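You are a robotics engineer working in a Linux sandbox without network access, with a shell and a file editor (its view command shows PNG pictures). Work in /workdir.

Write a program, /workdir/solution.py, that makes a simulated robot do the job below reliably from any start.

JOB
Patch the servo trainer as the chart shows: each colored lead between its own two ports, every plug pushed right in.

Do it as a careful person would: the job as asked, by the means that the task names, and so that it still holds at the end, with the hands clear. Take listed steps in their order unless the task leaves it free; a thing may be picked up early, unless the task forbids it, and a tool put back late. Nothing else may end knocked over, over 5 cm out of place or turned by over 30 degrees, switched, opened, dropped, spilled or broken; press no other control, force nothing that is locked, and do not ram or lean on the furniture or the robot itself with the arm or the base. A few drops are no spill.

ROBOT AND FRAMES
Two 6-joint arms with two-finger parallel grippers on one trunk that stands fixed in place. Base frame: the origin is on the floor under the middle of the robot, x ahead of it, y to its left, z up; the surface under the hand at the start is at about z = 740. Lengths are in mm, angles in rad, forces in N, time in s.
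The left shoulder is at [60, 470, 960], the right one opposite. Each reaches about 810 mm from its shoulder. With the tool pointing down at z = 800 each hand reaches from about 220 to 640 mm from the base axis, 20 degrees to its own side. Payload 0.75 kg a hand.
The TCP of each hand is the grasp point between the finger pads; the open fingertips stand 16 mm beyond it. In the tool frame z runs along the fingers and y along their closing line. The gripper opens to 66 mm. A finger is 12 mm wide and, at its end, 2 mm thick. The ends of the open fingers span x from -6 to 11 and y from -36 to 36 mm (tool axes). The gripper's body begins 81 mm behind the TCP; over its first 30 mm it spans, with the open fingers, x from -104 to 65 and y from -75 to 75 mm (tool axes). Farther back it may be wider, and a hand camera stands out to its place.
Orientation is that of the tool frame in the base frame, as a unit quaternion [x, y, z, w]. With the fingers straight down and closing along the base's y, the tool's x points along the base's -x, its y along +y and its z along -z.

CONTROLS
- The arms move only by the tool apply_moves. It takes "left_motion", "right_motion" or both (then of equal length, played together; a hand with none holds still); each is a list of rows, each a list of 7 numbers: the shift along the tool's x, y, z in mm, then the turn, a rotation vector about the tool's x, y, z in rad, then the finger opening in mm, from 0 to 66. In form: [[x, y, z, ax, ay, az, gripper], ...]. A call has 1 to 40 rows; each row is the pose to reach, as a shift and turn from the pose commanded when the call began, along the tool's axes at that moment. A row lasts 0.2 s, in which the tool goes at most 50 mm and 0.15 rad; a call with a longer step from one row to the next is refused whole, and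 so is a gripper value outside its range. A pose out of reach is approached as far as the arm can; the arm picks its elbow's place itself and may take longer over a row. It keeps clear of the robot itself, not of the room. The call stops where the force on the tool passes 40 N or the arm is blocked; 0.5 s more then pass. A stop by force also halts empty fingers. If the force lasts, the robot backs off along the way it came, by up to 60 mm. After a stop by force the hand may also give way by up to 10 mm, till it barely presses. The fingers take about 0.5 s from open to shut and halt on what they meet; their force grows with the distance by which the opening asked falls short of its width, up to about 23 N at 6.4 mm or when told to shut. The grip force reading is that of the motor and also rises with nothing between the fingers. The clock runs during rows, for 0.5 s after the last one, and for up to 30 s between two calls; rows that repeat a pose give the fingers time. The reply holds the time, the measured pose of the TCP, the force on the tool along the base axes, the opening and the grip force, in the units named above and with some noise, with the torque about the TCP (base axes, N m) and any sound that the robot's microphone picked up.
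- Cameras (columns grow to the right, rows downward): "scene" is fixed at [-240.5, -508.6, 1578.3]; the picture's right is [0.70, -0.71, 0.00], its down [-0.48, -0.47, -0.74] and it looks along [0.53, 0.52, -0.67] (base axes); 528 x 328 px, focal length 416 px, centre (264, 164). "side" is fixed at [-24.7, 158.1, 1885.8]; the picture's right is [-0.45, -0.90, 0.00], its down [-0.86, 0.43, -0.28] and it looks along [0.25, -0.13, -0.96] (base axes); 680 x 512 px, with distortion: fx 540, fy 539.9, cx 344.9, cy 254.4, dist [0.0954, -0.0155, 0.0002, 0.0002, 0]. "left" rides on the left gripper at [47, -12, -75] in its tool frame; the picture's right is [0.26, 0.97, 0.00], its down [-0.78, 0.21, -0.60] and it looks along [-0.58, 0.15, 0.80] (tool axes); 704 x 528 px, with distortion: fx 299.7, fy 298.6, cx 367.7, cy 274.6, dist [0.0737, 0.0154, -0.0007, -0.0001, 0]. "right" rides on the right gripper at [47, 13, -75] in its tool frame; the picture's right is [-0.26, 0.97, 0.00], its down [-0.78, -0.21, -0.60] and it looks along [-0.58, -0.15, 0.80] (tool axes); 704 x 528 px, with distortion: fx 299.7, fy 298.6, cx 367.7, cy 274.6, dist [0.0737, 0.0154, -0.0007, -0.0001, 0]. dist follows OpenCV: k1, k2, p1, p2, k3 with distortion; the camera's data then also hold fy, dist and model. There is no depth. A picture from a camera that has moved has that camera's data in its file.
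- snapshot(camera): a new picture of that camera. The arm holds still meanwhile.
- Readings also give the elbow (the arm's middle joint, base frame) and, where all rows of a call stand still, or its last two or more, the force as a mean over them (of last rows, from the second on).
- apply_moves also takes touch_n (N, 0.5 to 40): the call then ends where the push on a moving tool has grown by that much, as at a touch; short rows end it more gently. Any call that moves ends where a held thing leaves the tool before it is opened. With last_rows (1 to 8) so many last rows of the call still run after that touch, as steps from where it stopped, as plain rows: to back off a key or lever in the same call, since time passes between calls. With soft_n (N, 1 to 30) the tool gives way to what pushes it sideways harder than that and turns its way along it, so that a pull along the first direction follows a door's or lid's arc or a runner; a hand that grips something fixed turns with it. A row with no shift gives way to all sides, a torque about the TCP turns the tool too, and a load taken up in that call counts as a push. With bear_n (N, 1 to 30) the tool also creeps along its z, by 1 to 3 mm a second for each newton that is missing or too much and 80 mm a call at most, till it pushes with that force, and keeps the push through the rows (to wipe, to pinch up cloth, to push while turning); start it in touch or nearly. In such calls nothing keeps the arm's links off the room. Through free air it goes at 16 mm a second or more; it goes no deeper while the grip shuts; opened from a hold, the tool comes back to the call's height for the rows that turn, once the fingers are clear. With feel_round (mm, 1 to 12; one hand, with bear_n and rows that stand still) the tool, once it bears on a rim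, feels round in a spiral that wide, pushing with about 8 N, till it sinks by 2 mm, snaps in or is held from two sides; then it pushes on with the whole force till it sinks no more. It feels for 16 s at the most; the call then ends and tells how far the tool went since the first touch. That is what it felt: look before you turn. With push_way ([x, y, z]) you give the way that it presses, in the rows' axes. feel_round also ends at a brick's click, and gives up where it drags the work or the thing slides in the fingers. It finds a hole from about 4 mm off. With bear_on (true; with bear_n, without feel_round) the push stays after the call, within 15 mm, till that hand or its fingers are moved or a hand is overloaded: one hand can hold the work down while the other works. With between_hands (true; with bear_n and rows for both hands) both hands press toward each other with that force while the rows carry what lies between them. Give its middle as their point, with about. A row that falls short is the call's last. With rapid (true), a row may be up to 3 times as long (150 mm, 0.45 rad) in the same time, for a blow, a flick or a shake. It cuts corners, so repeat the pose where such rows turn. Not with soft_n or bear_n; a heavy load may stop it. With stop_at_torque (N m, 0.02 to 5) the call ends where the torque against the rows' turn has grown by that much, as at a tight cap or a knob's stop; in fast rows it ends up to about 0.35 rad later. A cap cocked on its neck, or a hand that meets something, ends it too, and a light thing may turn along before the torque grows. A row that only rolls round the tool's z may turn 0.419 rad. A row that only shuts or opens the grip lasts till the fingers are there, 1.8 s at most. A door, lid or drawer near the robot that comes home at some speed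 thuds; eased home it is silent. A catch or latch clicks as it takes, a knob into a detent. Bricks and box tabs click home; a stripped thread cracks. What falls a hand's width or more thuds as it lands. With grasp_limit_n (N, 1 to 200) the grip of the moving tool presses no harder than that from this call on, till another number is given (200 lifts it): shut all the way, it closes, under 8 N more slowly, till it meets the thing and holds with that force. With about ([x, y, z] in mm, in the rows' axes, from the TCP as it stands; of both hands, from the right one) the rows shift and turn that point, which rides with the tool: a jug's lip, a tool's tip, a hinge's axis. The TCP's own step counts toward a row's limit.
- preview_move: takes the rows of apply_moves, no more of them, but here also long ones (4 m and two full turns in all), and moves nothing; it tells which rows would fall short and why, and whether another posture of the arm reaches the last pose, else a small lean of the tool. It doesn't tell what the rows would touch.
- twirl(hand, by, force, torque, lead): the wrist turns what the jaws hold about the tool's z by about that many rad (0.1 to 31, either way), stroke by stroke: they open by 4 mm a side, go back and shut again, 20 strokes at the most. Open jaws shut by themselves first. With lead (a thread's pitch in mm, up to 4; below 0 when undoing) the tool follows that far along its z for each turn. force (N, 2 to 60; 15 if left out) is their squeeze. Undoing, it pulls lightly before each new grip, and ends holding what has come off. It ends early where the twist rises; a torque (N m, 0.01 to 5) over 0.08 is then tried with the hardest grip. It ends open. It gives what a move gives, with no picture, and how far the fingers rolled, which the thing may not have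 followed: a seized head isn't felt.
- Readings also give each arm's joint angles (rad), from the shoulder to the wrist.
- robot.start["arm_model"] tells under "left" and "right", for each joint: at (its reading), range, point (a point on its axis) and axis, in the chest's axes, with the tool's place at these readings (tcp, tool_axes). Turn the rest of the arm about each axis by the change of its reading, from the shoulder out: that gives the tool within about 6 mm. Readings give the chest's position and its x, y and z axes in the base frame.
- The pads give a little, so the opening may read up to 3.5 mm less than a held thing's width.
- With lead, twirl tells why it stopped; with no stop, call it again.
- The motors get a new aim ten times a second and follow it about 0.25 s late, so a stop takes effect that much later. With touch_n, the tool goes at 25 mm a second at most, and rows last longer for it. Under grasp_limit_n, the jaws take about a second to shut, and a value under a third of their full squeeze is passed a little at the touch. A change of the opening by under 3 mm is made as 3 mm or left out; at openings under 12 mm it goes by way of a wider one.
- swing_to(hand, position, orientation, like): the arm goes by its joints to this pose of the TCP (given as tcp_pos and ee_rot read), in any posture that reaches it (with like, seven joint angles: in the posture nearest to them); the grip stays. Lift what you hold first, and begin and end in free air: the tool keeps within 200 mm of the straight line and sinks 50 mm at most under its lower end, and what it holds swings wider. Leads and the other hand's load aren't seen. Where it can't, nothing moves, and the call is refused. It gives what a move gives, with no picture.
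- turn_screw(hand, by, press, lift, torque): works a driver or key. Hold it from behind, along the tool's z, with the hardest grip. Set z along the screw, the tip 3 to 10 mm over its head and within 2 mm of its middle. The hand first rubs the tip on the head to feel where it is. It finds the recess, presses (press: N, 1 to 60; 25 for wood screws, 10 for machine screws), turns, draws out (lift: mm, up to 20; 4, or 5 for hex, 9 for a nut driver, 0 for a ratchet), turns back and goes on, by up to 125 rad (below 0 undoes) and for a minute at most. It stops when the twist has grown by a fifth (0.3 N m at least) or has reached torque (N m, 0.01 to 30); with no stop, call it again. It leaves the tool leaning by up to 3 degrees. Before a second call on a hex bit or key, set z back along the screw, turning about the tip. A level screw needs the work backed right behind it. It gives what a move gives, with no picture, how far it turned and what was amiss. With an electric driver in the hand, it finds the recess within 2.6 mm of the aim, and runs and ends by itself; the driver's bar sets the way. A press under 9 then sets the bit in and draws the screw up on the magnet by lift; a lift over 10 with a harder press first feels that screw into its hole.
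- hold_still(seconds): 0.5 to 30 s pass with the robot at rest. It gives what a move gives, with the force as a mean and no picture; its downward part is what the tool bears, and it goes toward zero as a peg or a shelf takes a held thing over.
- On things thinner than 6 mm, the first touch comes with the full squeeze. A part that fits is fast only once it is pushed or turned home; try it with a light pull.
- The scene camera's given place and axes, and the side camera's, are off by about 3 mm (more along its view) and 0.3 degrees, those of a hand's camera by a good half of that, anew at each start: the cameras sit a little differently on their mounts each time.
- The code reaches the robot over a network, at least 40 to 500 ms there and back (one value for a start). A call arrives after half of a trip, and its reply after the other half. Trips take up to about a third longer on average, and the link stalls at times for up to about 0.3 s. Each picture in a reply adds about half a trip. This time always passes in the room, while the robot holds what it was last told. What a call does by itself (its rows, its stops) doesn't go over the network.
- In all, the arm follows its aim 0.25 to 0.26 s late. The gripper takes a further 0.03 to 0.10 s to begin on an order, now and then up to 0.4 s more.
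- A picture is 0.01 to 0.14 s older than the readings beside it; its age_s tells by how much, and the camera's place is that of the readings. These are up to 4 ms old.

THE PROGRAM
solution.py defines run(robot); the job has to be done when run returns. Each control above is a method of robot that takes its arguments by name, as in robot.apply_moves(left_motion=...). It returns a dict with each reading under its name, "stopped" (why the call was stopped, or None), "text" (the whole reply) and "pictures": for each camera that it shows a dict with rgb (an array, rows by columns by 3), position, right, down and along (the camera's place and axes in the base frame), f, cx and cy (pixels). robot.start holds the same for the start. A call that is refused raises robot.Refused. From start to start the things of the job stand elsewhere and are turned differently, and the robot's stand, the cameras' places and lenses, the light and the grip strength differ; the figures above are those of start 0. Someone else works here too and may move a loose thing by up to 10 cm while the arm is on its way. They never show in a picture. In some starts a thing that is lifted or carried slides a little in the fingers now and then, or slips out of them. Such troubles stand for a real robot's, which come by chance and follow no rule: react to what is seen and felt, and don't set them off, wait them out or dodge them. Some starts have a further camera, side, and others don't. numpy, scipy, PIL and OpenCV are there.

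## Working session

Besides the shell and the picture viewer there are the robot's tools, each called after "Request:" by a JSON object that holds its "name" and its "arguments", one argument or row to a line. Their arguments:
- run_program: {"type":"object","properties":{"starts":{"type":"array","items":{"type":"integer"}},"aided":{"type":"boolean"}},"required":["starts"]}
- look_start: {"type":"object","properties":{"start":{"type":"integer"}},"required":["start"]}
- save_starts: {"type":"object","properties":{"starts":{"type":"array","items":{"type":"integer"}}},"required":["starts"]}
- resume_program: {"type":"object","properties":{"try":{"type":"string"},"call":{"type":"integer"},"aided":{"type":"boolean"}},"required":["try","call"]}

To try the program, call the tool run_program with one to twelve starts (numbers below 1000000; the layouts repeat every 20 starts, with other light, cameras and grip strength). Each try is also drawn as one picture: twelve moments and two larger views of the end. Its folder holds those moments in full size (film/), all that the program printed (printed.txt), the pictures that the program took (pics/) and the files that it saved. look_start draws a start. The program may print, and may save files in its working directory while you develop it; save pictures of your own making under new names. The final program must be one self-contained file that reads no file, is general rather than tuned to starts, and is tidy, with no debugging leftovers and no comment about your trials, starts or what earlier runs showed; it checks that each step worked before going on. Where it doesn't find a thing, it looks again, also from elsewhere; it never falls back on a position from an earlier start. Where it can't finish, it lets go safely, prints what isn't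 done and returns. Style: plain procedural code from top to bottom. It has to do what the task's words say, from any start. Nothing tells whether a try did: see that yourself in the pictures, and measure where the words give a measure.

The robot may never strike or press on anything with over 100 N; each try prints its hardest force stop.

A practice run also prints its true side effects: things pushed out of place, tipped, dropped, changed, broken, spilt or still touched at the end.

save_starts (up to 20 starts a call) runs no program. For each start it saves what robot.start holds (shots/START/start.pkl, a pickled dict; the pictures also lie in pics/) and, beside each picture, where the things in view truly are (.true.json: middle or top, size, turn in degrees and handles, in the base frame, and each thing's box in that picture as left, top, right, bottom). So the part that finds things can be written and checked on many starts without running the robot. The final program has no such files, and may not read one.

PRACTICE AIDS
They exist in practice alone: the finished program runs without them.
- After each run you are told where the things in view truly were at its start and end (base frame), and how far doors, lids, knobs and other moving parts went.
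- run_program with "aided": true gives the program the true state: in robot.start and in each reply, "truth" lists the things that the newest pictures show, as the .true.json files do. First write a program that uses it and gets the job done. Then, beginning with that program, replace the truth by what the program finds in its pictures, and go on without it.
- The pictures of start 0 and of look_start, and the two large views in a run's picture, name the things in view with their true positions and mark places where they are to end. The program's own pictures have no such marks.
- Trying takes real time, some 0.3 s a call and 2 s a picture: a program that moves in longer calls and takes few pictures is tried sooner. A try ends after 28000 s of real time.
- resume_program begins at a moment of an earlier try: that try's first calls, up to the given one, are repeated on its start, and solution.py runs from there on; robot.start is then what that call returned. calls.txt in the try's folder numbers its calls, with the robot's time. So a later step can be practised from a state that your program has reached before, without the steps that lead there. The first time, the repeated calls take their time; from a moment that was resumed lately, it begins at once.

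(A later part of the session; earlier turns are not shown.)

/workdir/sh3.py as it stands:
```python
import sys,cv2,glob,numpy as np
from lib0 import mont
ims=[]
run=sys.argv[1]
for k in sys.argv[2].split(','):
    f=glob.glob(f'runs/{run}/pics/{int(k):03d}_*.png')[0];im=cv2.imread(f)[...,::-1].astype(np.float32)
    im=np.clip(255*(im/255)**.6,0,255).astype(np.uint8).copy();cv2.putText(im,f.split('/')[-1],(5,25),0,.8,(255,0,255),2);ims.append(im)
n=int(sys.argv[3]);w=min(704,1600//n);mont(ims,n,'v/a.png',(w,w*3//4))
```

Request:
{"name": "run_program", "arguments": {
  "starts": [240,242,244,246,248,249,253,258,251,255,247,241]
}}

```text
start 240: the program ran to its end; ended at 1334 s after 935 calls; force stops 0; side effects: none; picture: runs/038_start240/film.png
truly, at the start (base frame, mm): red lead middle [226.0, 364.0, 743.0]; red plug middle [236.0, 517.0, 747.0], turned 167.0 degrees; red plug middle [214.0, 212.0, 747.0], turned 6.0 degrees; yellow lead middle [396.0, -269.0, 743.0]; yellow plug middle [408.0, -117.0, 747.0], turned 166.0 degrees; yellow plug middle [386.0, -422.0, 747.0], turned 166.0 degrees; blue lead middle [297.0, -177.0, 743.0]; blue plug middle [286.0, -24.0, 747.0], turned 177.0 degrees; blue plug middle [317.0, -329.0, 747.0], turned 14.0 degrees; black lead middle [288.0, 334.0, 743.0]; black plug middle [298.0, 487.0, 747.0], turned 3.0 degrees; black plug middle [269.0, 182.0, 747.0], turned 166.0 degrees; green lead middle [413.0, -57.0, 743.0]; green plug middle [394.0, 205.0, 747.0], turned 175.0 degrees; green plug middle [434.0, -320.0, 747.0], turned 175.0 degrees; orange lead middle [373.0, 47.0, 743.0]
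truly, at the end (base frame, mm): red lead middle [374.0, 328.0, 779.0]; red plug middle [463.0, 357.0, 787.0], turned -89.0 degrees; red plug middle [463.0, 288.0, 787.0], turned -90.0 degrees; yellow lead middle [374.0, 163.0, 776.0]; yellow plug middle [463.0, 197.0, 787.0], turned -88.0 degrees; yellow plug middle [463.0, 127.0, 787.0], turned 172.0 degrees; blue lead middle [374.0, 1.0, 778.0]; blue plug middle [463.0, 37.0, 787.0], turned 90.0 degrees; blue plug middle [463.0, -32.0, 787.0], turned 172.0 degrees; black lead middle [375.0, -101.0, 787.0]; black plug middle [463.0, -77.0, 787.0], turned -91.0 degrees; black plug middle [463.0, -148.0, 787.0], turned -89.0 degrees; green lead middle [346.0, -34.0, 760.0]; green plug middle [463.0, 83.0, 787.0], turned 61.0 degrees; green plug middle [463.0, -193.0, 787.0], turned 111.0 degrees; orange lead middle [330.0, 20.0, 755.0]
All twelve plugs are right in.

start 242: the program ran to its end; ended at 1113 s after 785 calls; force stops 0; side effects: none; picture: runs/038_start242/film.png
truly, at the start (base frame, mm): red lead middle [279.0, 355.0, 743.0]; red plug middle [273.0, 508.0, 747.0], turned 173.0 degrees; red plug middle [283.0, 202.0, 747.0], turned 12.0 degrees; yellow lead middle [336.0, -175.0, 743.0]; yellow plug middle [334.0, -22.0, 747.0], turned 172.0 degrees; yellow plug middle [340.0, -328.0, 747.0], turned 171.0 degrees; blue lead middle [268.0, -211.0, 743.0]; blue plug middle [259.0, -57.0, 747.0], turned 176.0 degrees; blue plug middle [286.0, -362.0, 747.0], turned 13.0 degrees; black lead middle [296.0, 203.0, 743.0]; black plug middle [316.0, 355.0, 747.0], turned -1.0 degrees; black plug middle [267.0, 53.0, 747.0], turned 162.0 degrees; green lead middle [347.0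, 118.0, 743.0]; green plug middle [355.0, 381.0, 747.0], turned 169.0 degrees; green plug middle [341.0, -145.0, 747.0], turned 169.0 degrees; orange lead middle [464.0, 107.0, 743.0]
truly, at the end (base frame, mm): red lead middle [424.0, 323.0, 778.0]; red plug middle [513.0, 357.0, 787.0], turned 88.0 degrees; red plug middle [513.0, 287.0, 787.0], turned -88.0 degrees; yellow lead middle [441.0, 147.0, 768.0]; yellow plug middle [513.0, 197.0, 787.0], turned -32.0 degrees; yellow plug middle [513.0, 127.0, 787.0], turned -31.0 degrees; blue lead middle [424.0, 1.0, 779.0]; blue plug middle [513.0, 38.0, 787.0], turned 89.0 degrees; blue plug middle [513.0, -33.0, 787.0], turned 91.0 degrees; black lead middle [423.0, -108.0, 776.0]; black plug middle [513.0, -77.0, 787.0], turned -94.0 degrees; black plug middle [513.0, -148.0, 787.0], turned -92.0 degrees; green lead middle [429.0, -11.0, 774.0]; green plug middle [513.0, 83.0, 787.0], turned -15.0 degrees; green plug middle [513.0, -192.0, 787.0], turned -94.0 degrees; orange lead middle [375.0, 11.0, 755.0]
All twelve plugs are right in.

start 244: the program ran to its end; ended at 1083 s after 783 calls; force stops 1, the hardest at 40 N; side effects: none; picture: runs/038_start244/film.png
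truly, at the start (base frame, mm): red lead middle [263.0, 266.0, 743.0]; red plug middle [253.0, 419.0, 747.0], turned 175.0 degrees; red plug middle [271.0, 113.0, 747.0], turned 13.0 degrees; yellow lead middle [355.0, -158.0, 743.0]; yellow plug middle [389.0, -9.0, 747.0], turned 158.0 degrees; yellow plug middle [323.0, -307.0, 747.0], turned 157.0 degrees; blue lead middle [292.0, -105.0, 743.0]; blue plug middle [315.0, 47.0, 747.0], turned 164.0 degrees; blue plug middle [277.0, -257.0, 747.0], turned 1.0 degrees; black lead middle [379.0, 296.0, 743.0]; black plug middle [369.0, 448.0, 747.0], turned 10.0 degrees; black plug middle [380.0, 143.0, 747.0], turned 174.0 degrees; green lead middle [459.0, -82.0, 743.0]; green plug middle [473.0, 180.0, 747.0], turned 167.0 degrees; green plug middle [446.0, -345.0, 747.0], turned 168.0 degrees; orange lead middle [490.0, 68.0, 743.0]
truly, at the end (base frame, mm): red lead middle [424.0, 323.0, 779.0]; red plug middle [513.0, 358.0, 787.0], turned 91.0 degrees; red plug middle [513.0, 287.0, 787.0], turned -90.0 degrees; yellow lead middle [424.0, 160.0, 776.0]; yellow plug middle [513.0, 198.0, 787.0], turned -128.0 degrees; yellow plug middle [513.0, 128.0, 787.0], turned -172.0 degrees; blue lead middle [466.0, -26.0, 772.0]; blue plug middle [513.0, 37.0, 787.0], turned 90.0 degrees; blue plug middle [513.0, -32.0, 787.0], turned -91.0 degrees; black lead middle [438.0, -114.0, 768.0]; black plug middle [513.0, -78.0, 787.0], turned 91.0 degrees; black plug middle [513.0, -147.0, 787.0], turned 90.0 degrees; green lead middle [388.0, -48.0, 761.0]; green plug middle [513.0, 82.0, 787.0], turned 33.0 degrees; green plug middle [513.0, -192.0, 787.0], turned -25.0 degrees; orange lead middle [375.0, 5.0,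 754.0]
All twelve plugs are right in.

start 246: the program ran to its end; ended at 1330 s after 834 calls; force stops 1, the hardest at 40 N; side effects: none; picture: runs/038_start246/film.png
truly, at the start (base frame, mm): red lead middle [272.0, 197.0, 743.0]; red plug middle [268.0, 350.0, 747.0], turned 173.0 degrees; red plug middle [275.0, 44.0, 747.0], turned 11.0 degrees; yellow lead middle [356.0, -301.0, 743.0]; yellow plug middle [331.0, -150.0, 747.0], turned -180.0 degrees; yellow plug middle [383.0, -451.0, 747.0], turned 180.0 degrees; blue lead middle [288.0, -203.0, 743.0]; blue plug middle [289.0, -49.0, 747.0], turned 173.0 degrees; blue plug middle [295.0, -355.0, 747.0], turned 10.0 degrees; black lead middle [356.0, 302.0, 743.0]; black plug middle [371.0, 454.0, 747.0], turned 1.0 degrees; black plug middle [332.0, 151.0, 747.0], turned 164.0 degrees; green lead middle [418.0, -113.0, 743.0]; green plug middle [385.0, 148.0, 747.0], turned 178.0 degrees; green plug middle [453.0, -373.0, 747.0], turned 178.0 degrees; orange lead middle [479.0, 89.0, 743.0]
truly, at the end (base frame, mm): red lead middle [424.0, 272.0, 779.0]; red plug middle [513.0, 308.0, 787.0], turned 58.0 degrees; red plug middle [513.0, 237.0, 787.0], turned 13.0 degrees; yellow lead middle [458.0, 129.0, 767.0]; yellow plug middle [513.0, 148.0, 787.0], turned -63.0 degrees; yellow plug middle [513.0, 77.0, 787.0], turned 90.0 degrees; blue lead middle [467.0, -77.0, 774.0]; blue plug middle [513.0, -13.0, 787.0], turned 90.0 degrees; blue plug middle [513.0, -82.0, 787.0], turned 178.0 degrees; black lead middle [423.0, -158.0, 777.0]; black plug middle [513.0, -127.0, 787.0], turned 56.0 degrees; black plug middle [513.0, -198.0, 787.0], turned -134.0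 degrees; green lead middle [389.0, -97.0, 760.0]; green plug middle [513.0, 33.0, 787.0], turned -89.0 degrees; green plug middle [513.0, -242.0, 787.0], turned -174.0 degrees; orange lead middle [395.0, -33.0, 755.0]
All twelve plugs are right in.

start 248: the program ran to its end; ended at 1184 s after 759 calls; force stops 1, the hardest at 40 N; side effects: none; picture: runs/038_start248/film.png
truly, at the start (base frame, mm): red lead middle [272.0, 281.0, 743.0]; red plug middle [269.0, 434.0, 747.0], turned 172.0 degrees; red plug middle [274.0, 128.0, 747.0], turned 11.0 degrees; yellow lead middle [423.0, -255.0, 743.0]; yellow plug middle [473.0, -111.0, 747.0], turned 145.0 degrees; yellow plug middle [379.0, -402.0, 747.0], turned -8.0 degrees; blue lead middle [285.0, -247.0, 743.0]; blue plug middle [294.0, -94.0, 747.0], turned 170.0 degrees; blue plug middle [284.0, -400.0, 747.0], turned 7.0 degrees; black lead middle [425.0, 373.0, 743.0]; black plug middle [393.0, 523.0, 747.0], turned 28.0 degrees; black plug middle [447.0, 222.0, 747.0], turned 151.0 degrees; green lead middle [414.0, 54.0, 744.0]; green plug middle [365.0, 312.0, 747.0], turned 180.0 degrees; green plug middle [463.0, -204.0, 747.0], turned -66.0 degrees; orange lead middle [377.0, 69.0, 742.0]
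truly, at the end (base frame, mm): red lead middle [424.0, 322.0, 779.0]; red plug middle [513.0, 357.0, 787.0], turned 89.0 degrees; red plug middle [513.0, 287.0, 787.0], turned -17.0 degrees; yellow lead middle [451.0, 191.0, 773.0]; yellow plug middle [513.0, 128.0, 787.0], turned -85.0 degrees; yellow plug middle [513.0, 197.0, 787.0], turned -75.0 degrees; blue lead middle [424.0, 2.0, 778.0]; blue plug middle [513.0, 38.0, 787.0], turned 89.0 degrees; blue plug middle [513.0, -33.0, 787.0], turned -91.0 degrees; black lead middle [423.0, -106.0, 777.0]; black plug middle [513.0, -77.0, 787.0], turned -128.0 degrees; black plug middle [513.0, -147.0, 787.0], turned -178.0 degrees; green lead middle [388.0, -50.0, 761.0]; green plug middle [513.0, 82.0, 787.0], turned -71.0 degrees; green plug middle [513.0, -192.0, 787.0], turned 102.0 degrees; orange lead middle [378.0, 13.0, 755.0]
All twelve plugs are right in.

start 249: the program ran to its end; ended at 1735 s after 1128 calls; force stops 0; side effects: none; picture: runs/038_start249/film.png
truly, at the start (base frame, mm): red lead middle [267.0, 266.0, 743.0]; red plug middle [256.0, 419.0, 747.0], turned 174.0 degrees; red plug middle [275.0, 113.0, 747.0], turned 13.0 degrees; yellow lead middle [440.0, -300.0, 743.0]; yellow plug middle [437.0, -147.0, 747.0], turned 172.0 degrees; yellow plug middle [446.0, -453.0, 747.0], turned 172.0 degrees; blue lead middle [346.0, -253.0, 743.0]; blue plug middle [342.0, -100.0, 747.0], turned 175.0 degrees; blue plug middle [359.0, -405.0, 747.0], turned 12.0 degrees; black lead middle [445.0, 178.0, 744.0]; black plug middle [492.0, 312.0, 747.0], turned 163.0 degrees; black plug middle [320.0, 116.0, 747.0], turned 162.0 degrees; green lead middle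 [479.0, -6.0, 744.0]; green plug middle [414.0, 248.0, 747.0], turned -148.0 degrees; green plug middle [504.0, -267.0, 747.0], turned 179.0 degrees; orange lead middle [384.0, 54.0, 743.0]
truly, at the end (base frame, mm): red lead middle [424.0, 273.0, 778.0]; red plug middle [513.0, 308.0, 787.0], turned 86.0 degrees; red plug middle [513.0, 237.0, 787.0], turned 1.0 degrees; yellow lead middle [450.0, 129.0, 767.0]; yellow plug middle [513.0, 148.0, 787.0], turned -90.0 degrees; yellow plug middle [513.0, 78.0, 787.0], turned -91.0 degrees; blue lead middle [425.0, -48.0, 775.0]; blue plug middle [513.0, -12.0, 787.0], turned 88.0 degrees; blue plug middle [513.0, -83.0, 787.0], turned -93.0 degrees; black lead middle [424.0, -155.0, 776.0]; black plug middle [513.0, -128.0, 787.0], turned -82.0 degrees; black plug middle [513.0, -198.0, 787.0], turned -74.0 degrees; green lead middle [412.0, -63.0, 762.0]; green plug middle [513.0, 32.0, 787.0], turned -90.0 degrees; green plug middle [513.0, -242.0, 787.0], turned 82.0 degrees; orange lead middle [409.0, -1.0, 769.0]
All twelve plugs are right in.

start 253: the program ran to its end; ended at 1443 s after 852 calls; force stops 0; side effects: none; picture: runs/038_start253/film.png
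truly, at the start (base frame, mm): red lead middle [249.0, 375.0, 743.0]; red plug middle [246.0, 528.0, 747.0], turned 172.0 degrees; red plug middle [251.0, 222.0, 747.0], turned 11.0 degrees; yellow lead middle [335.0, -162.0, 743.0]; yellow plug middle [313.0, -11.0, 747.0], turned 179.0 degrees; yellow plug middle [360.0, -314.0, 747.0], turned 179.0 degrees; blue lead middle [253.0, -140.0, 743.0]; blue plug middle [246.0, 13.0, 747.0], turned 175.0 degrees; blue plug middle [267.0, -292.0, 747.0], turned 12.0 degrees; black lead middle [350.0, 302.0, 743.0]; black plug middle [304.0, 447.0, 747.0], turned 24.0 degrees; black plug middle [388.0, 153.0, 747.0], turned -172.0 degrees; green lead middle [458.0, 89.0, 744.0]; green plug middle [464.0, 350.0, 747.0], turned 173.0 degrees; green plug middle [472.0, -172.0, 747.0], turned 10.0 degrees; orange lead middle [471.0, 54.0, 743.0]
truly, at the end (base frame, mm): red lead middle [424.0, 373.0, 778.0]; red plug middle [513.0, 408.0, 787.0], turned 88.0 degrees; red plug middle [513.0, 337.0, 787.0], turned -93.0 degrees; yellow lead middle [423.0, 215.0, 778.0]; yellow plug middle [513.0, 248.0, 787.0], turned -115.0 degrees; yellow plug middle [513.0, 177.0, 787.0], turned 11.0 degrees; blue lead middle [424.0, 51.0, 777.0]; blue plug middle [513.0, 88.0, 787.0], turned -90.0 degrees; blue plug middle [513.0, 17.0, 787.0], turned 91.0 degrees; black lead middle [445.0, -65.0, 767.0]; black plug middle [513.0, -27.0, 787.0], turned 89.0 degrees; black plug middle [513.0, -98.0, 787.0], turned 92.0 degrees; green lead middle [387.0, -6.0, 763.0]; green plug middle [513.0, 133.0, 787.0], turned -90.0 degrees; green plug middle [513.0, -142.0, 787.0], turned -90.0 degrees; orange lead middle [372.0, 55.0, 756.0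]
All twelve plugs are right in.

start 258: the program ran to its end; ended at 1252 s after 867 calls; force stops 1, the hardest at 40 N; side effects: none; picture: runs/038_start258/film.png
truly, at the start (base frame, mm): red lead middle [267.0, 296.0, 743.0]; red plug middle [271.0, 449.0, 747.0], turned 169.0 degrees; red plug middle [261.0, 143.0, 747.0], turned 8.0 degrees; yellow lead middle [286.0, -105.0, 743.0]; yellow plug middle [263.0, 46.0, 747.0], turned 180.0 degrees; yellow plug middle [312.0, -256.0, 747.0], turned 179.0 degrees; blue lead middle [262.0, -200.0, 743.0]; blue plug middle [263.0, -47.0, 747.0], turned 173.0 degrees; blue plug middle [269.0, -353.0, 747.0], turned 10.0 degrees; black lead middle [328.0, 234.0, 743.0]; black plug middle [314.0, 386.0, 747.0], turned 12.0 degrees; black plug middle [333.0, 81.0, 747.0], turned 175.0 degrees; green lead middle [469.0, -76.0, 743.0]; green plug middle [473.0, 187.0, 747.0], turned 10.0 degrees; green plug middle [468.0, -339.0, 747.0], turned 170.0 degrees; orange lead middle [502.0, 115.0, 743.0]
truly, at the end (base frame, mm): red lead middle [424.0, 273.0, 779.0]; red plug middle [513.0, 308.0, 787.0], turned 90.0 degrees; red plug middle [513.0, 238.0, 787.0], turned -30.0 degrees; yellow lead middle [423.0, 114.0, 778.0]; yellow plug middle [513.0, 148.0, 787.0], turned -92.0 degrees; yellow plug middle [513.0, 77.0, 787.0], turned 167.0 degrees; blue lead middle [468.0, -79.0, 779.0]; blue plug middle [513.0, -13.0, 787.0], turned 89.0 degrees; blue plug middle [513.0, -83.0, 787.0], turned 98.0 degrees; black lead middle [437.0, -162.0, 768.0]; black plug middle [513.0, -127.0, 787.0], turned -94.0 degrees; black plug middle [513.0, -198.0, 787.0], turned -89.0 degrees;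 green lead middle [388.0, -100.0, 761.0]; green plug middle [513.0, 32.0, 787.0], turned -90.0 degrees; green plug middle [513.0, -242.0, 787.0], turned -51.0 degrees; orange lead middle [373.0, -54.0, 755.0]
All twelve plugs are right in.

start 251: the program ran to its end; ended at 1227 s after 878 calls; force stops 3, the hardest at 40 N; side effects: none; picture: runs/038_start251/film.png
truly, at the start (base frame, mm): red lead middle [247.0, 196.0, 743.0]; red plug middle [247.0, 349.0, 747.0], turned 171.0 degrees; red plug middle [246.0, 43.0, 747.0], turned 9.0 degrees; yellow lead middle [343.0, -201.0, 743.0]; yellow plug middle [322.0, -49.0, 747.0], turned 179.0 degrees; yellow plug middle [366.0, -352.0, 747.0], turned 178.0 degrees; blue lead middle [276.0, -110.0, 743.0]; blue plug middle [291.0, 42.0, 747.0], turned 167.0 degrees; blue plug middle [269.0, -263.0, 747.0], turned 4.0 degrees; black lead middle [318.0, 327.0, 743.0]; black plug middle [297.0, 479.0, 747.0], turned 15.0 degrees; black plug middle [331.0, 175.0, 747.0], turned 178.0 degrees; green lead middle [459.0, 1.0, 743.0]; green plug middle [435.0, 263.0, 747.0], turned 176.0 degrees; green plug middle [484.0, -261.0, 747.0], turned 176.0 degrees; orange lead middle [401.0, -5.0, 743.0]
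truly, at the end (base frame, mm): red lead middle [424.0, 324.0, 778.0]; red plug middle [513.0, 357.0, 787.0], turned 93.0 degrees; red plug middle [513.0, 287.0, 787.0], turned -94.0 degrees; yellow lead middle [423.0, 164.0, 778.0]; yellow plug middle [513.0, 197.0, 787.0], turned 115.0 degrees; yellow plug middle [513.0, 127.0, 787.0], turned 94.0 degrees; blue lead middle [424.0, -1.0, 777.0]; blue plug middle [513.0, 38.0, 787.0], turned -89.0 degrees; blue plug middle [513.0, -32.0, 787.0], turned -92.0 degrees; black lead middle [446.0, -111.0, 768.0]; black plug middle [513.0, -77.0, 787.0], turned -82.0 degrees; black plug middle [513.0, -148.0, 787.0], turned -90.0 degrees; green lead middle [411.0, -28.0, 759.0]; green plug middle [513.0, 83.0, 787.0], turned 16.0 degrees; green plug middle [513.0, -193.0, 787.0], turned 91.0 degrees; orange lead middle [390.0, -1.0, 755.0]
All twelve plugs are right in.

start 255: the program ran to its end; ended at 1999 s after 1176 calls; force stops 10, the hardest at 40 N; side effects: none; picture: runs/038_start255/film.png
truly, at the start (base frame, mm): red lead middle [221.0, 247.0, 743.0]; red plug middle [215.0, 400.0, 747.0], turned 173.0 degrees; red plug middle [225.0, 94.0, 747.0], turned 12.0 degrees; yellow lead middle [288.0, -261.0, 743.0]; yellow plug middle [277.0, -108.0, 747.0], turned 175.0 degrees; yellow plug middle [300.0, -413.0, 747.0], turned 174.0 degrees; blue lead middle [228.0, -230.0, 743.0]; blue plug middle [241.0, -77.0, 747.0], turned 168.0 degrees; blue plug middle [224.0, -382.0, 747.0], turned 5.0 degrees; black lead middle [317.0, 221.0, 743.0]; black plug middle [293.0, 372.0, 747.0], turned 16.0 degrees; black plug middle [332.0, 69.0, 747.0], turned 179.0 degrees; green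 lead middle [427.0, 3.0, 744.0]; green plug middle [394.0, 260.0, 747.0], turned 8.0 degrees; green plug middle [436.0, -251.0, 747.0], turned 156.0 degrees; orange lead middle [419.0, 58.0, 743.0]
truly, at the end (base frame, mm): red lead middle [374.0, 223.0, 778.0]; red plug middle [463.0, 258.0, 787.0], turned 73.0 degrees; red plug middle [463.0, 188.0, 787.0], turned -88.0 degrees; yellow lead middle [377.0, 69.0, 768.0]; yellow plug middle [463.0, 98.0, 787.0], turned 89.0 degrees; yellow plug middle [463.0, 27.0, 787.0], turned -90.0 degrees; blue lead middle [372.0, -95.0, 782.0]; blue plug middle [463.0, -62.0, 787.0], turned 85.0 degrees; blue plug middle [463.0, -132.0, 787.0], turned 97.0 degrees; black lead middle [373.0, -204.0, 782.0]; black plug middle [463.0, -177.0, 787.0], turned -90.0 degrees; black plug middle [463.0, -248.0, 787.0], turned -87.0 degrees; green lead middle [370.0, -114.0, 777.0]; green plug middle [463.0, -17.0, 787.0], turned 93.0 degrees; green plug middle [463.0, -292.0, 787.0], turned -91.0 degrees; orange lead middle [339.0, -65.0, 755.0]
All twelve plugs are right in.

start 247: the program ran to its end; ended at 1116 s after 762 calls; force stops 0; side effects: none; picture: runs/038_start247/film.png
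truly, at the start (base frame, mm): red lead middle [217.0, 277.0, 743.0]; red plug middle [198.0, 429.0, 747.0], turned 178.0 degrees; red plug middle [234.0, 125.0, 747.0], turned 16.0 degrees; yellow lead middle [358.0, -229.0, 743.0]; yellow plug middle [400.0, -82.0, 747.0], turned 156.0 degrees; yellow plug middle [314.0, -376.0, 747.0], turned 17.0 degrees; blue lead middle [209.0, -134.0, 743.0]; blue plug middle [201.0, 19.0, 747.0], turned 176.0 degrees; blue plug middle [225.0, -286.0, 747.0], turned 13.0 degrees; black lead middle [283.0, 361.0, 743.0]; black plug middle [282.0, 514.0, 747.0], turned 7.0 degrees; black plug middle [275.0, 208.0, 747.0], turned 170.0 degrees; green lead middle [314.0, 67.0, 743.0]; green plug middle [315.0, 330.0, 747.0], turned 170.0 degrees; green plug middle [314.0, -196.0, 747.0], turned 171.0 degrees; orange lead middle [409.0, 158.0, 743.0]
truly, at the end (base frame, mm): red lead middle [374.0, 374.0, 777.0]; red plug middle [463.0, 408.0, 787.0], turned 90.0 degrees; red plug middle [463.0, 338.0, 787.0], turned -92.0 degrees; yellow lead middle [373.0, 213.0, 777.0]; yellow plug middle [463.0, 248.0, 787.0], turned 96.0 degrees; yellow plug middle [463.0, 177.0, 787.0], turned -105.0 degrees; blue lead middle [374.0, 50.0, 779.0]; blue plug middle [463.0, 88.0, 787.0], turned 97.0 degrees; blue plug middle [462.0, 17.0, 787.0], turned -63.0 degrees; black lead middle [373.0, -58.0, 777.0]; black plug middle [463.0, -27.0, 787.0], turned -109.0 degrees; black plug middle [463.0, -97.0, 787.0], turned 91.0 degrees; green lead middle [338.0, 1.0, 761.0]; green plug middle [463.0, 133.0, 787.0], turned -9.0 degrees; green plug middle [463.0, -142.0, 787.0], turned 78.0 degrees; orange lead middle [332.0, 64.0, 754.0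]
All twelve plugs are right in.

start 241: the program ran to its end; ended at 1592 s after 872 calls; force stops 0; side effects: none; picture: runs/038_start241/film.png
truly, at the start (base frame, mm): red lead middle [250.0, 327.0, 743.0]; red plug middle [252.0, 480.0, 747.0], turned 170.0 degrees; red plug middle [247.0, 174.0, 747.0], turned 9.0 degrees; yellow lead middle [336.0, -216.0, 743.0]; yellow plug middle [313.0, -65.0, 747.0], turned 180.0 degrees; yellow plug middle [362.0, -367.0, 747.0], turned 179.0 degrees; blue lead middle [271.0, -220.0, 743.0]; blue plug middle [254.0, -68.0, 747.0], turned 179.0 degrees; blue plug middle [296.0, -371.0, 747.0], turned 16.0 degrees; black lead middle [402.0, 388.0, 743.0]; black plug middle [344.0, 529.0, 747.0], turned 29.0 degrees; black plug middle [453.0, 243.0, 747.0], turned -167.0 degrees; green lead middle [415.0, 0.0, 743.0]; green plug middle [378.0, 260.0, 747.0], turned -180.0 degrees; green plug middle [450.0, -257.0, 747.0], turned 169.0 degrees; orange lead middle [466.0, 74.0, 743.0]
truly, at the end (base frame, mm): red lead middle [424.0, 328.0, 779.0]; red plug middle [513.0, 357.0, 787.0], turned 92.0 degrees; red plug middle [513.0, 288.0, 787.0], turned -89.0 degrees; yellow lead middle [423.0, 164.0, 777.0]; yellow plug middle [513.0, 197.0, 787.0], turned 12.0 degrees; yellow plug middle [513.0, 127.0, 787.0], turned -125.0 degrees; blue lead middle [424.0, 1.0, 779.0]; blue plug middle [513.0, 38.0, 787.0], turned 89.0 degrees; blue plug middle [513.0, -33.0, 787.0], turned 91.0 degrees; black lead middle [424.0, -111.0, 777.0]; black plug middle [513.0, -78.0, 787.0], turned 90.0 degrees; black plug middle [513.0, -148.0, 787.0], turned 90.0 degrees; green lead middle [392.0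, -42.0, 760.0]; green plug middle [513.0, 83.0, 787.0], turned 70.0 degrees; green plug middle [513.0, -193.0, 787.0], turned 99.0 degrees; orange lead middle [425.0, 9.0, 754.0]
All twelve plugs are right in.
```

```bash
cd /workdir && python3 lastv.py 038 240,242,244,246,248,249 v/o1.png; python3 lastv.py 038 253,258,251,255,247,241 v/o2.png; cut -d' ' -f4- runs/038_start255/calls.txt | sort | uniq -c; cat runs/038_start255/printed.txt; ls runs/038_start255/pics | grep -v png | head -3; cat runs/038_start255/pics/$(ls runs/038_start255/pics | grep json | sed -n 40p)
```

```text
    989 apply_moves
    148 snapshot
     39 swing_to
All twelve plugs are right in.
000_left.json
000_right.json
000_scene.json
{"position": [364.9, -14.3, 930.8], "right": [0.2185, 0.9682, 0.122], "down": [0.4022, -0.2032, 0.8927], "along": [0.8891, -0.146, -0.4338], "f": 299.7, "cx": 367.7, "cy": 274.6, "fy": 298.6, "dist": [0.0737, 0.0154, -0.0007, -0.0001, 0], "model": "radial", "age_s": 0.028}
```

View /workdir/v/o1.png

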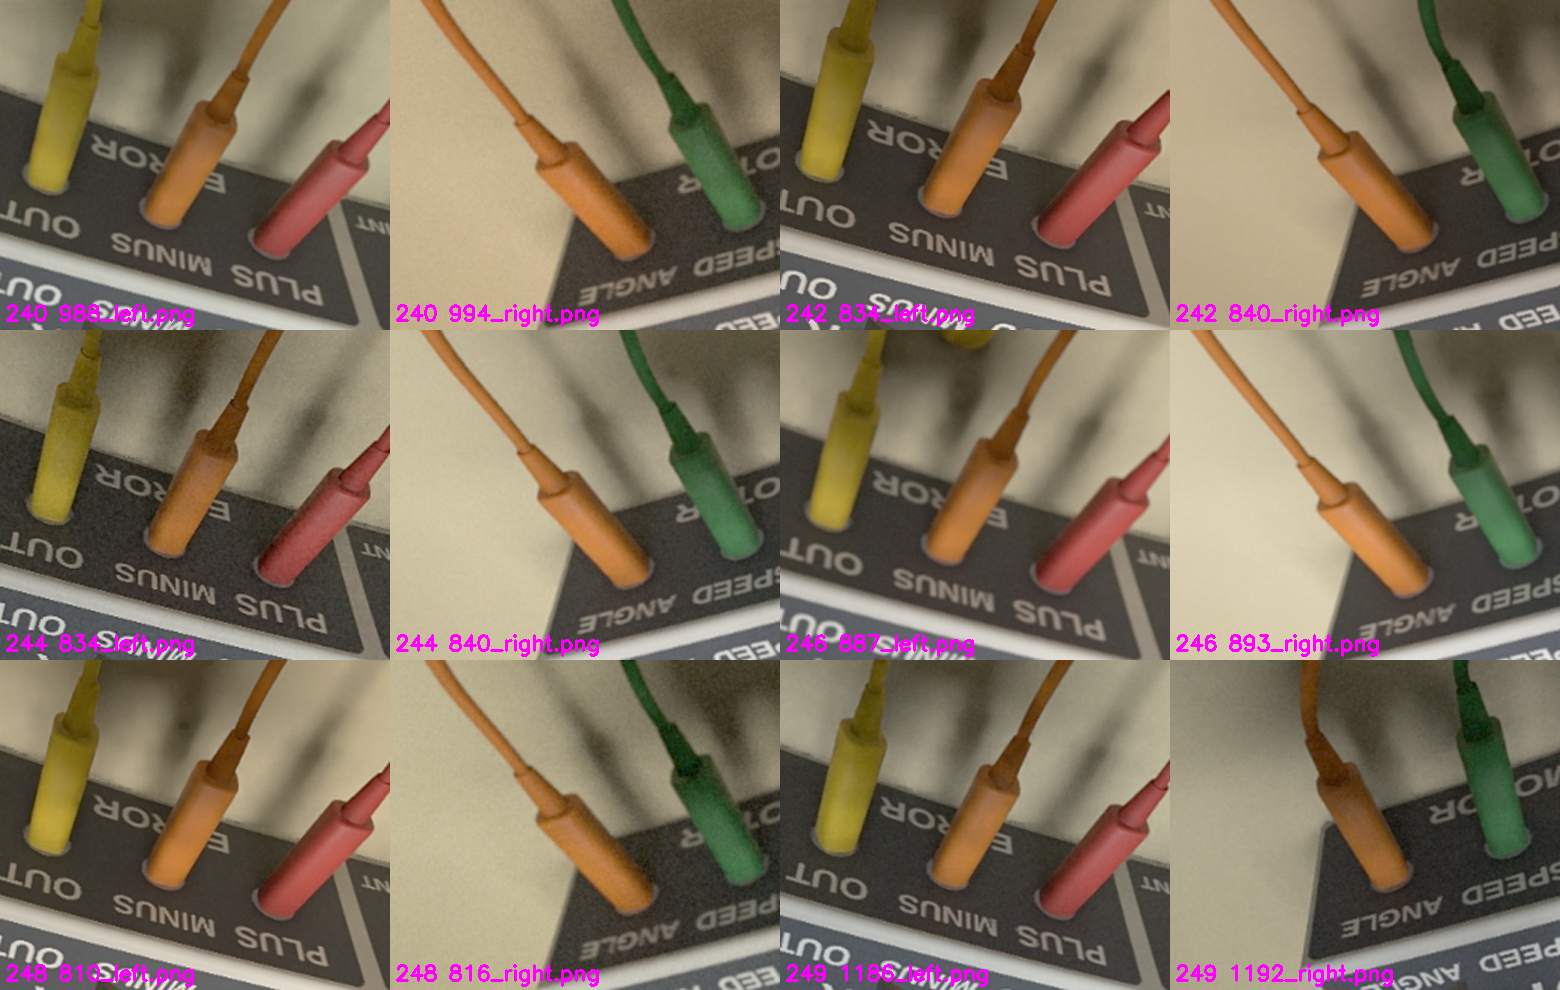

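View /workdir/v/o2.png

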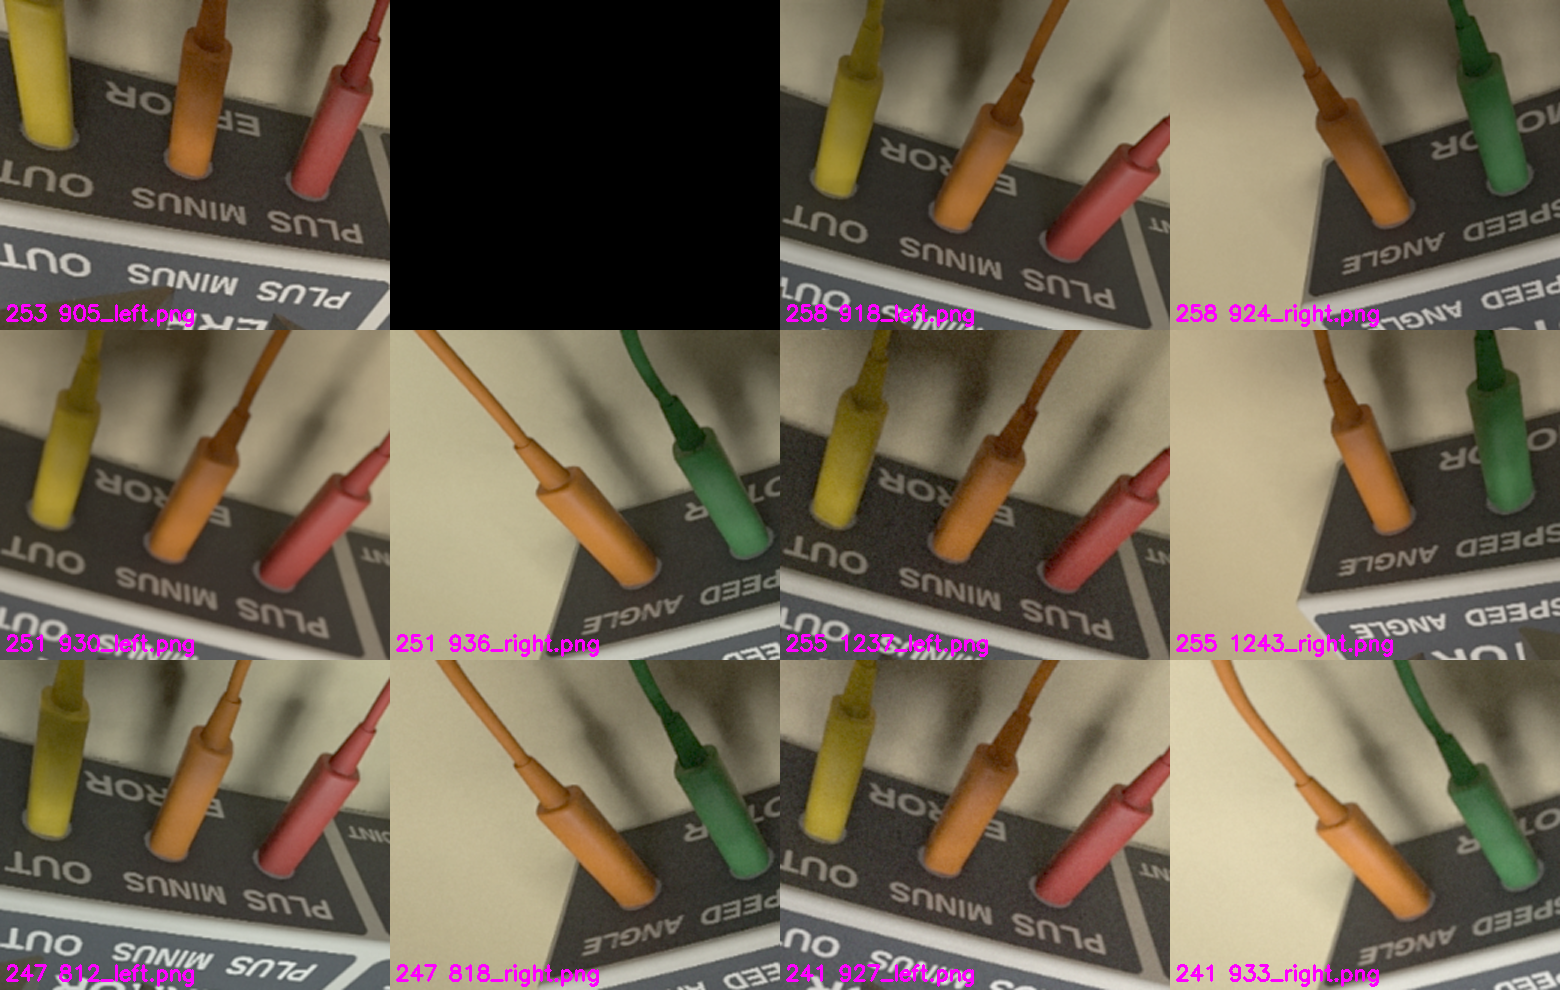

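View /workdir/runs/038_start255/film.png

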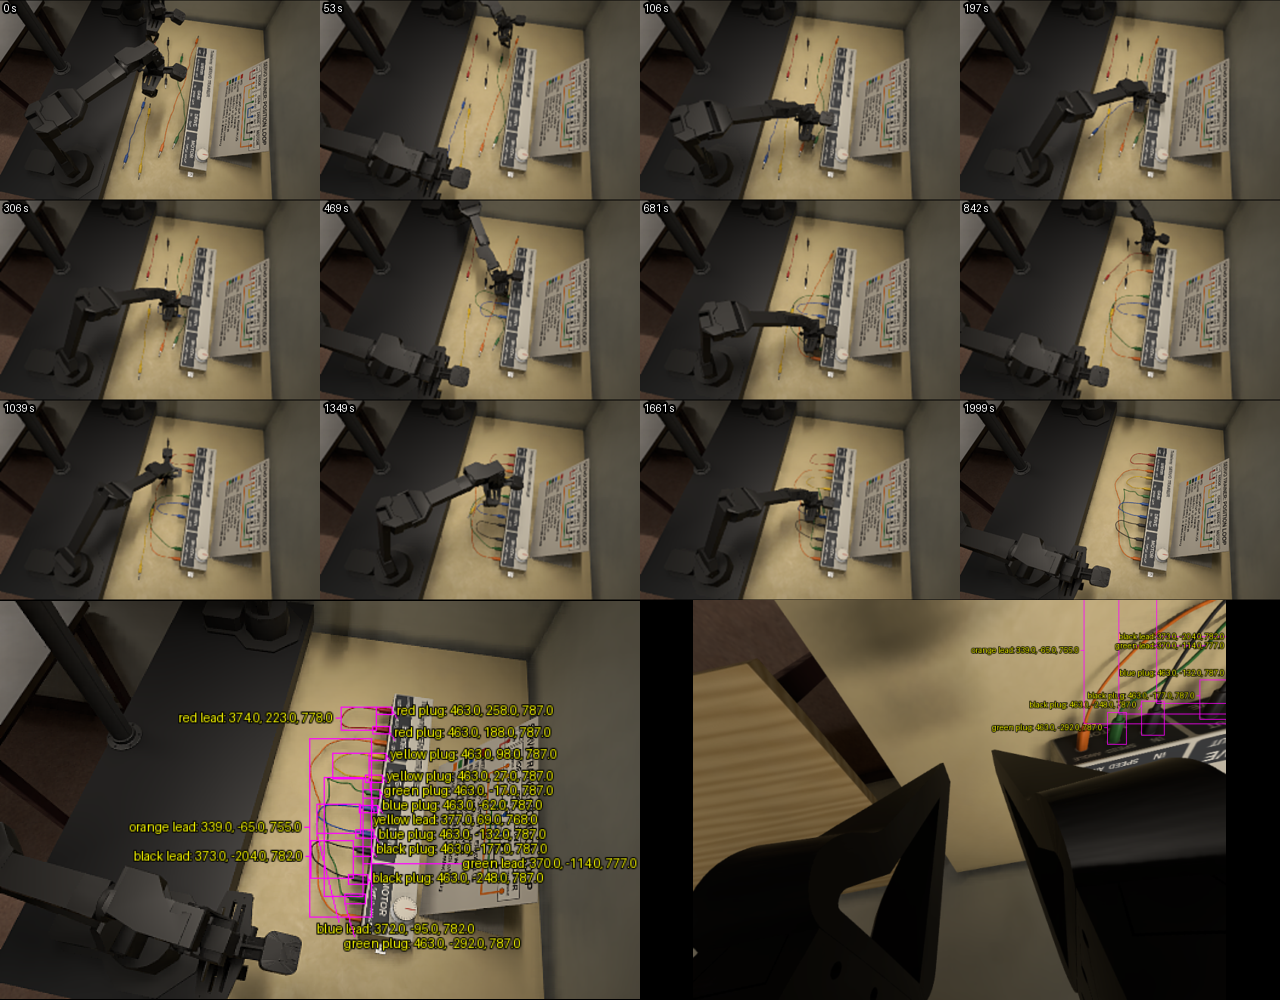

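```bash
cd /workdir && ks=$(ls runs/038_start253/pics | grep right.png | sed 's/_right.png//' | sort -n | tail -3 | paste -sd,); echo $ks; python3 sh3.py 038_start253 $ks 3; cmp solution.py runs/038_start241/solution.py && echo same; grep -nE "open\(|pickle|imread|imwrite|truth|#" solution.py | head -40; grep -n "print(" solution.py; sed -n 1,30p solution.py
```

```text
846,848,911
same
36:# ---------------------------------------------------------------- geometry
97:# ---------------------------------------------------------------- cameras
149:# ---------------------------------------------------------------- the arms
377:# ---------------------------------------------------------------- the trainer
535:# ---------------------------------------------------------------- the fingers
593:# ---------------------------------------------------------------- seeing the plugs
884:# ---------------------------------------------------------------- keeping clear
1026:# ---------------------------------------------------------------- getting bearings
1097:# ---------------------------------------------------------------- the chart
1153:# ---------------------------------------------------------------- what lies where
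1267:# ---------------------------------------------------------------- planning
1565:# ---------------------------------------------------------------- taking and laying down
1682:# ---------------------------------------------------------------- plugging in
1952:# ---------------------------------------------------------------- the job
2050:        print("Not done: the trainer was not found, so nothing is patched.")
2059:        print("Not done: the chart could not be read, so nothing is patched.")
2062:    print("Not done: " + ", ".join(undone) + "." if undone else "All twelve plugs are right in.")
"""Patch the servo trainer as its chart shows.

Lengths are in mm, angles in rad unless a name says degrees. A pose is a 4 x 4 matrix.
The trainer's frame has its origin on the table under the middle of the row of ports,
x into the ports and z up. A plug's frame has its origin in the middle of its body and
x along its pin.
"""
import itertools

import cv2
import numpy as np
from scipy import ndimage
from scipy.optimize import least_squares
from scipy.sparse.csgraph import dijkstra
from scipy.spatial.transform import Rotation

HANDS = ("left", "right")
OTHER = {"left": "right", "right": "left"}
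SIDE = {"left": 1.0, "right": -1.0}
JOINTS = [0, 1, 3, 4, 5, 6]
TABLE_Z = 740.0

PORT_Y = 297.5 - np.cumsum([0, 70, 45, 45, 70, 45, 45, 70, 45, 70, 45, 45])
MODULES = ((0, 0), (1, 3), (4, 6), (7, 8), (9, 11))
PORT_Z = 47.0
RING_R = 8.6
PANEL_HALF = 31.05
PANEL_Z = (4.2, 80.7)
LABEL_X = (4.95, 54.5)
BOX_SIZE = (100.0, 331.0, 85.2)
```

View /workdir/v/a.png

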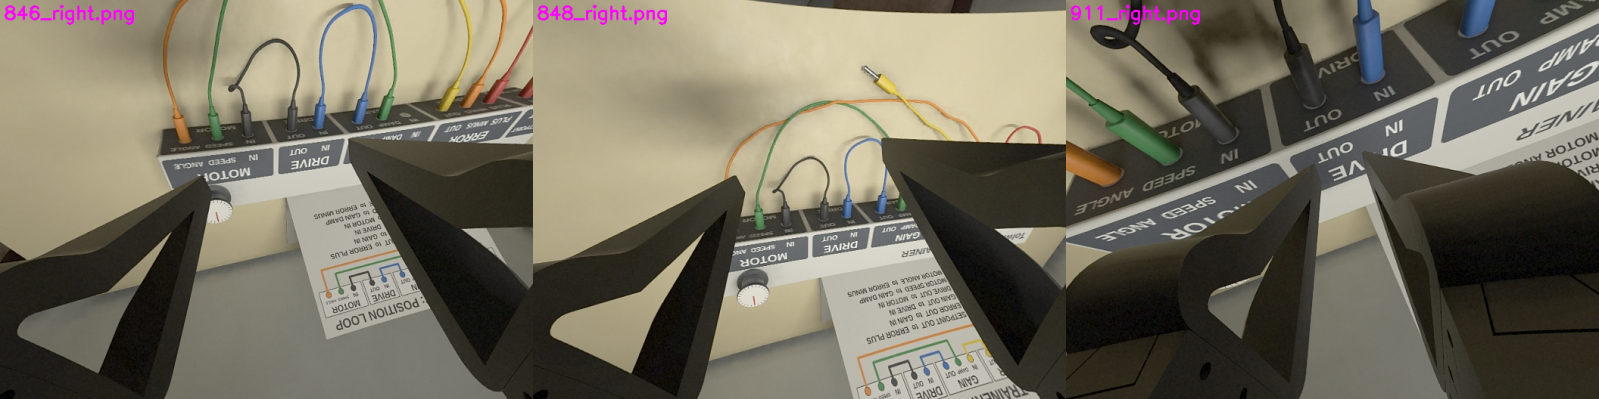

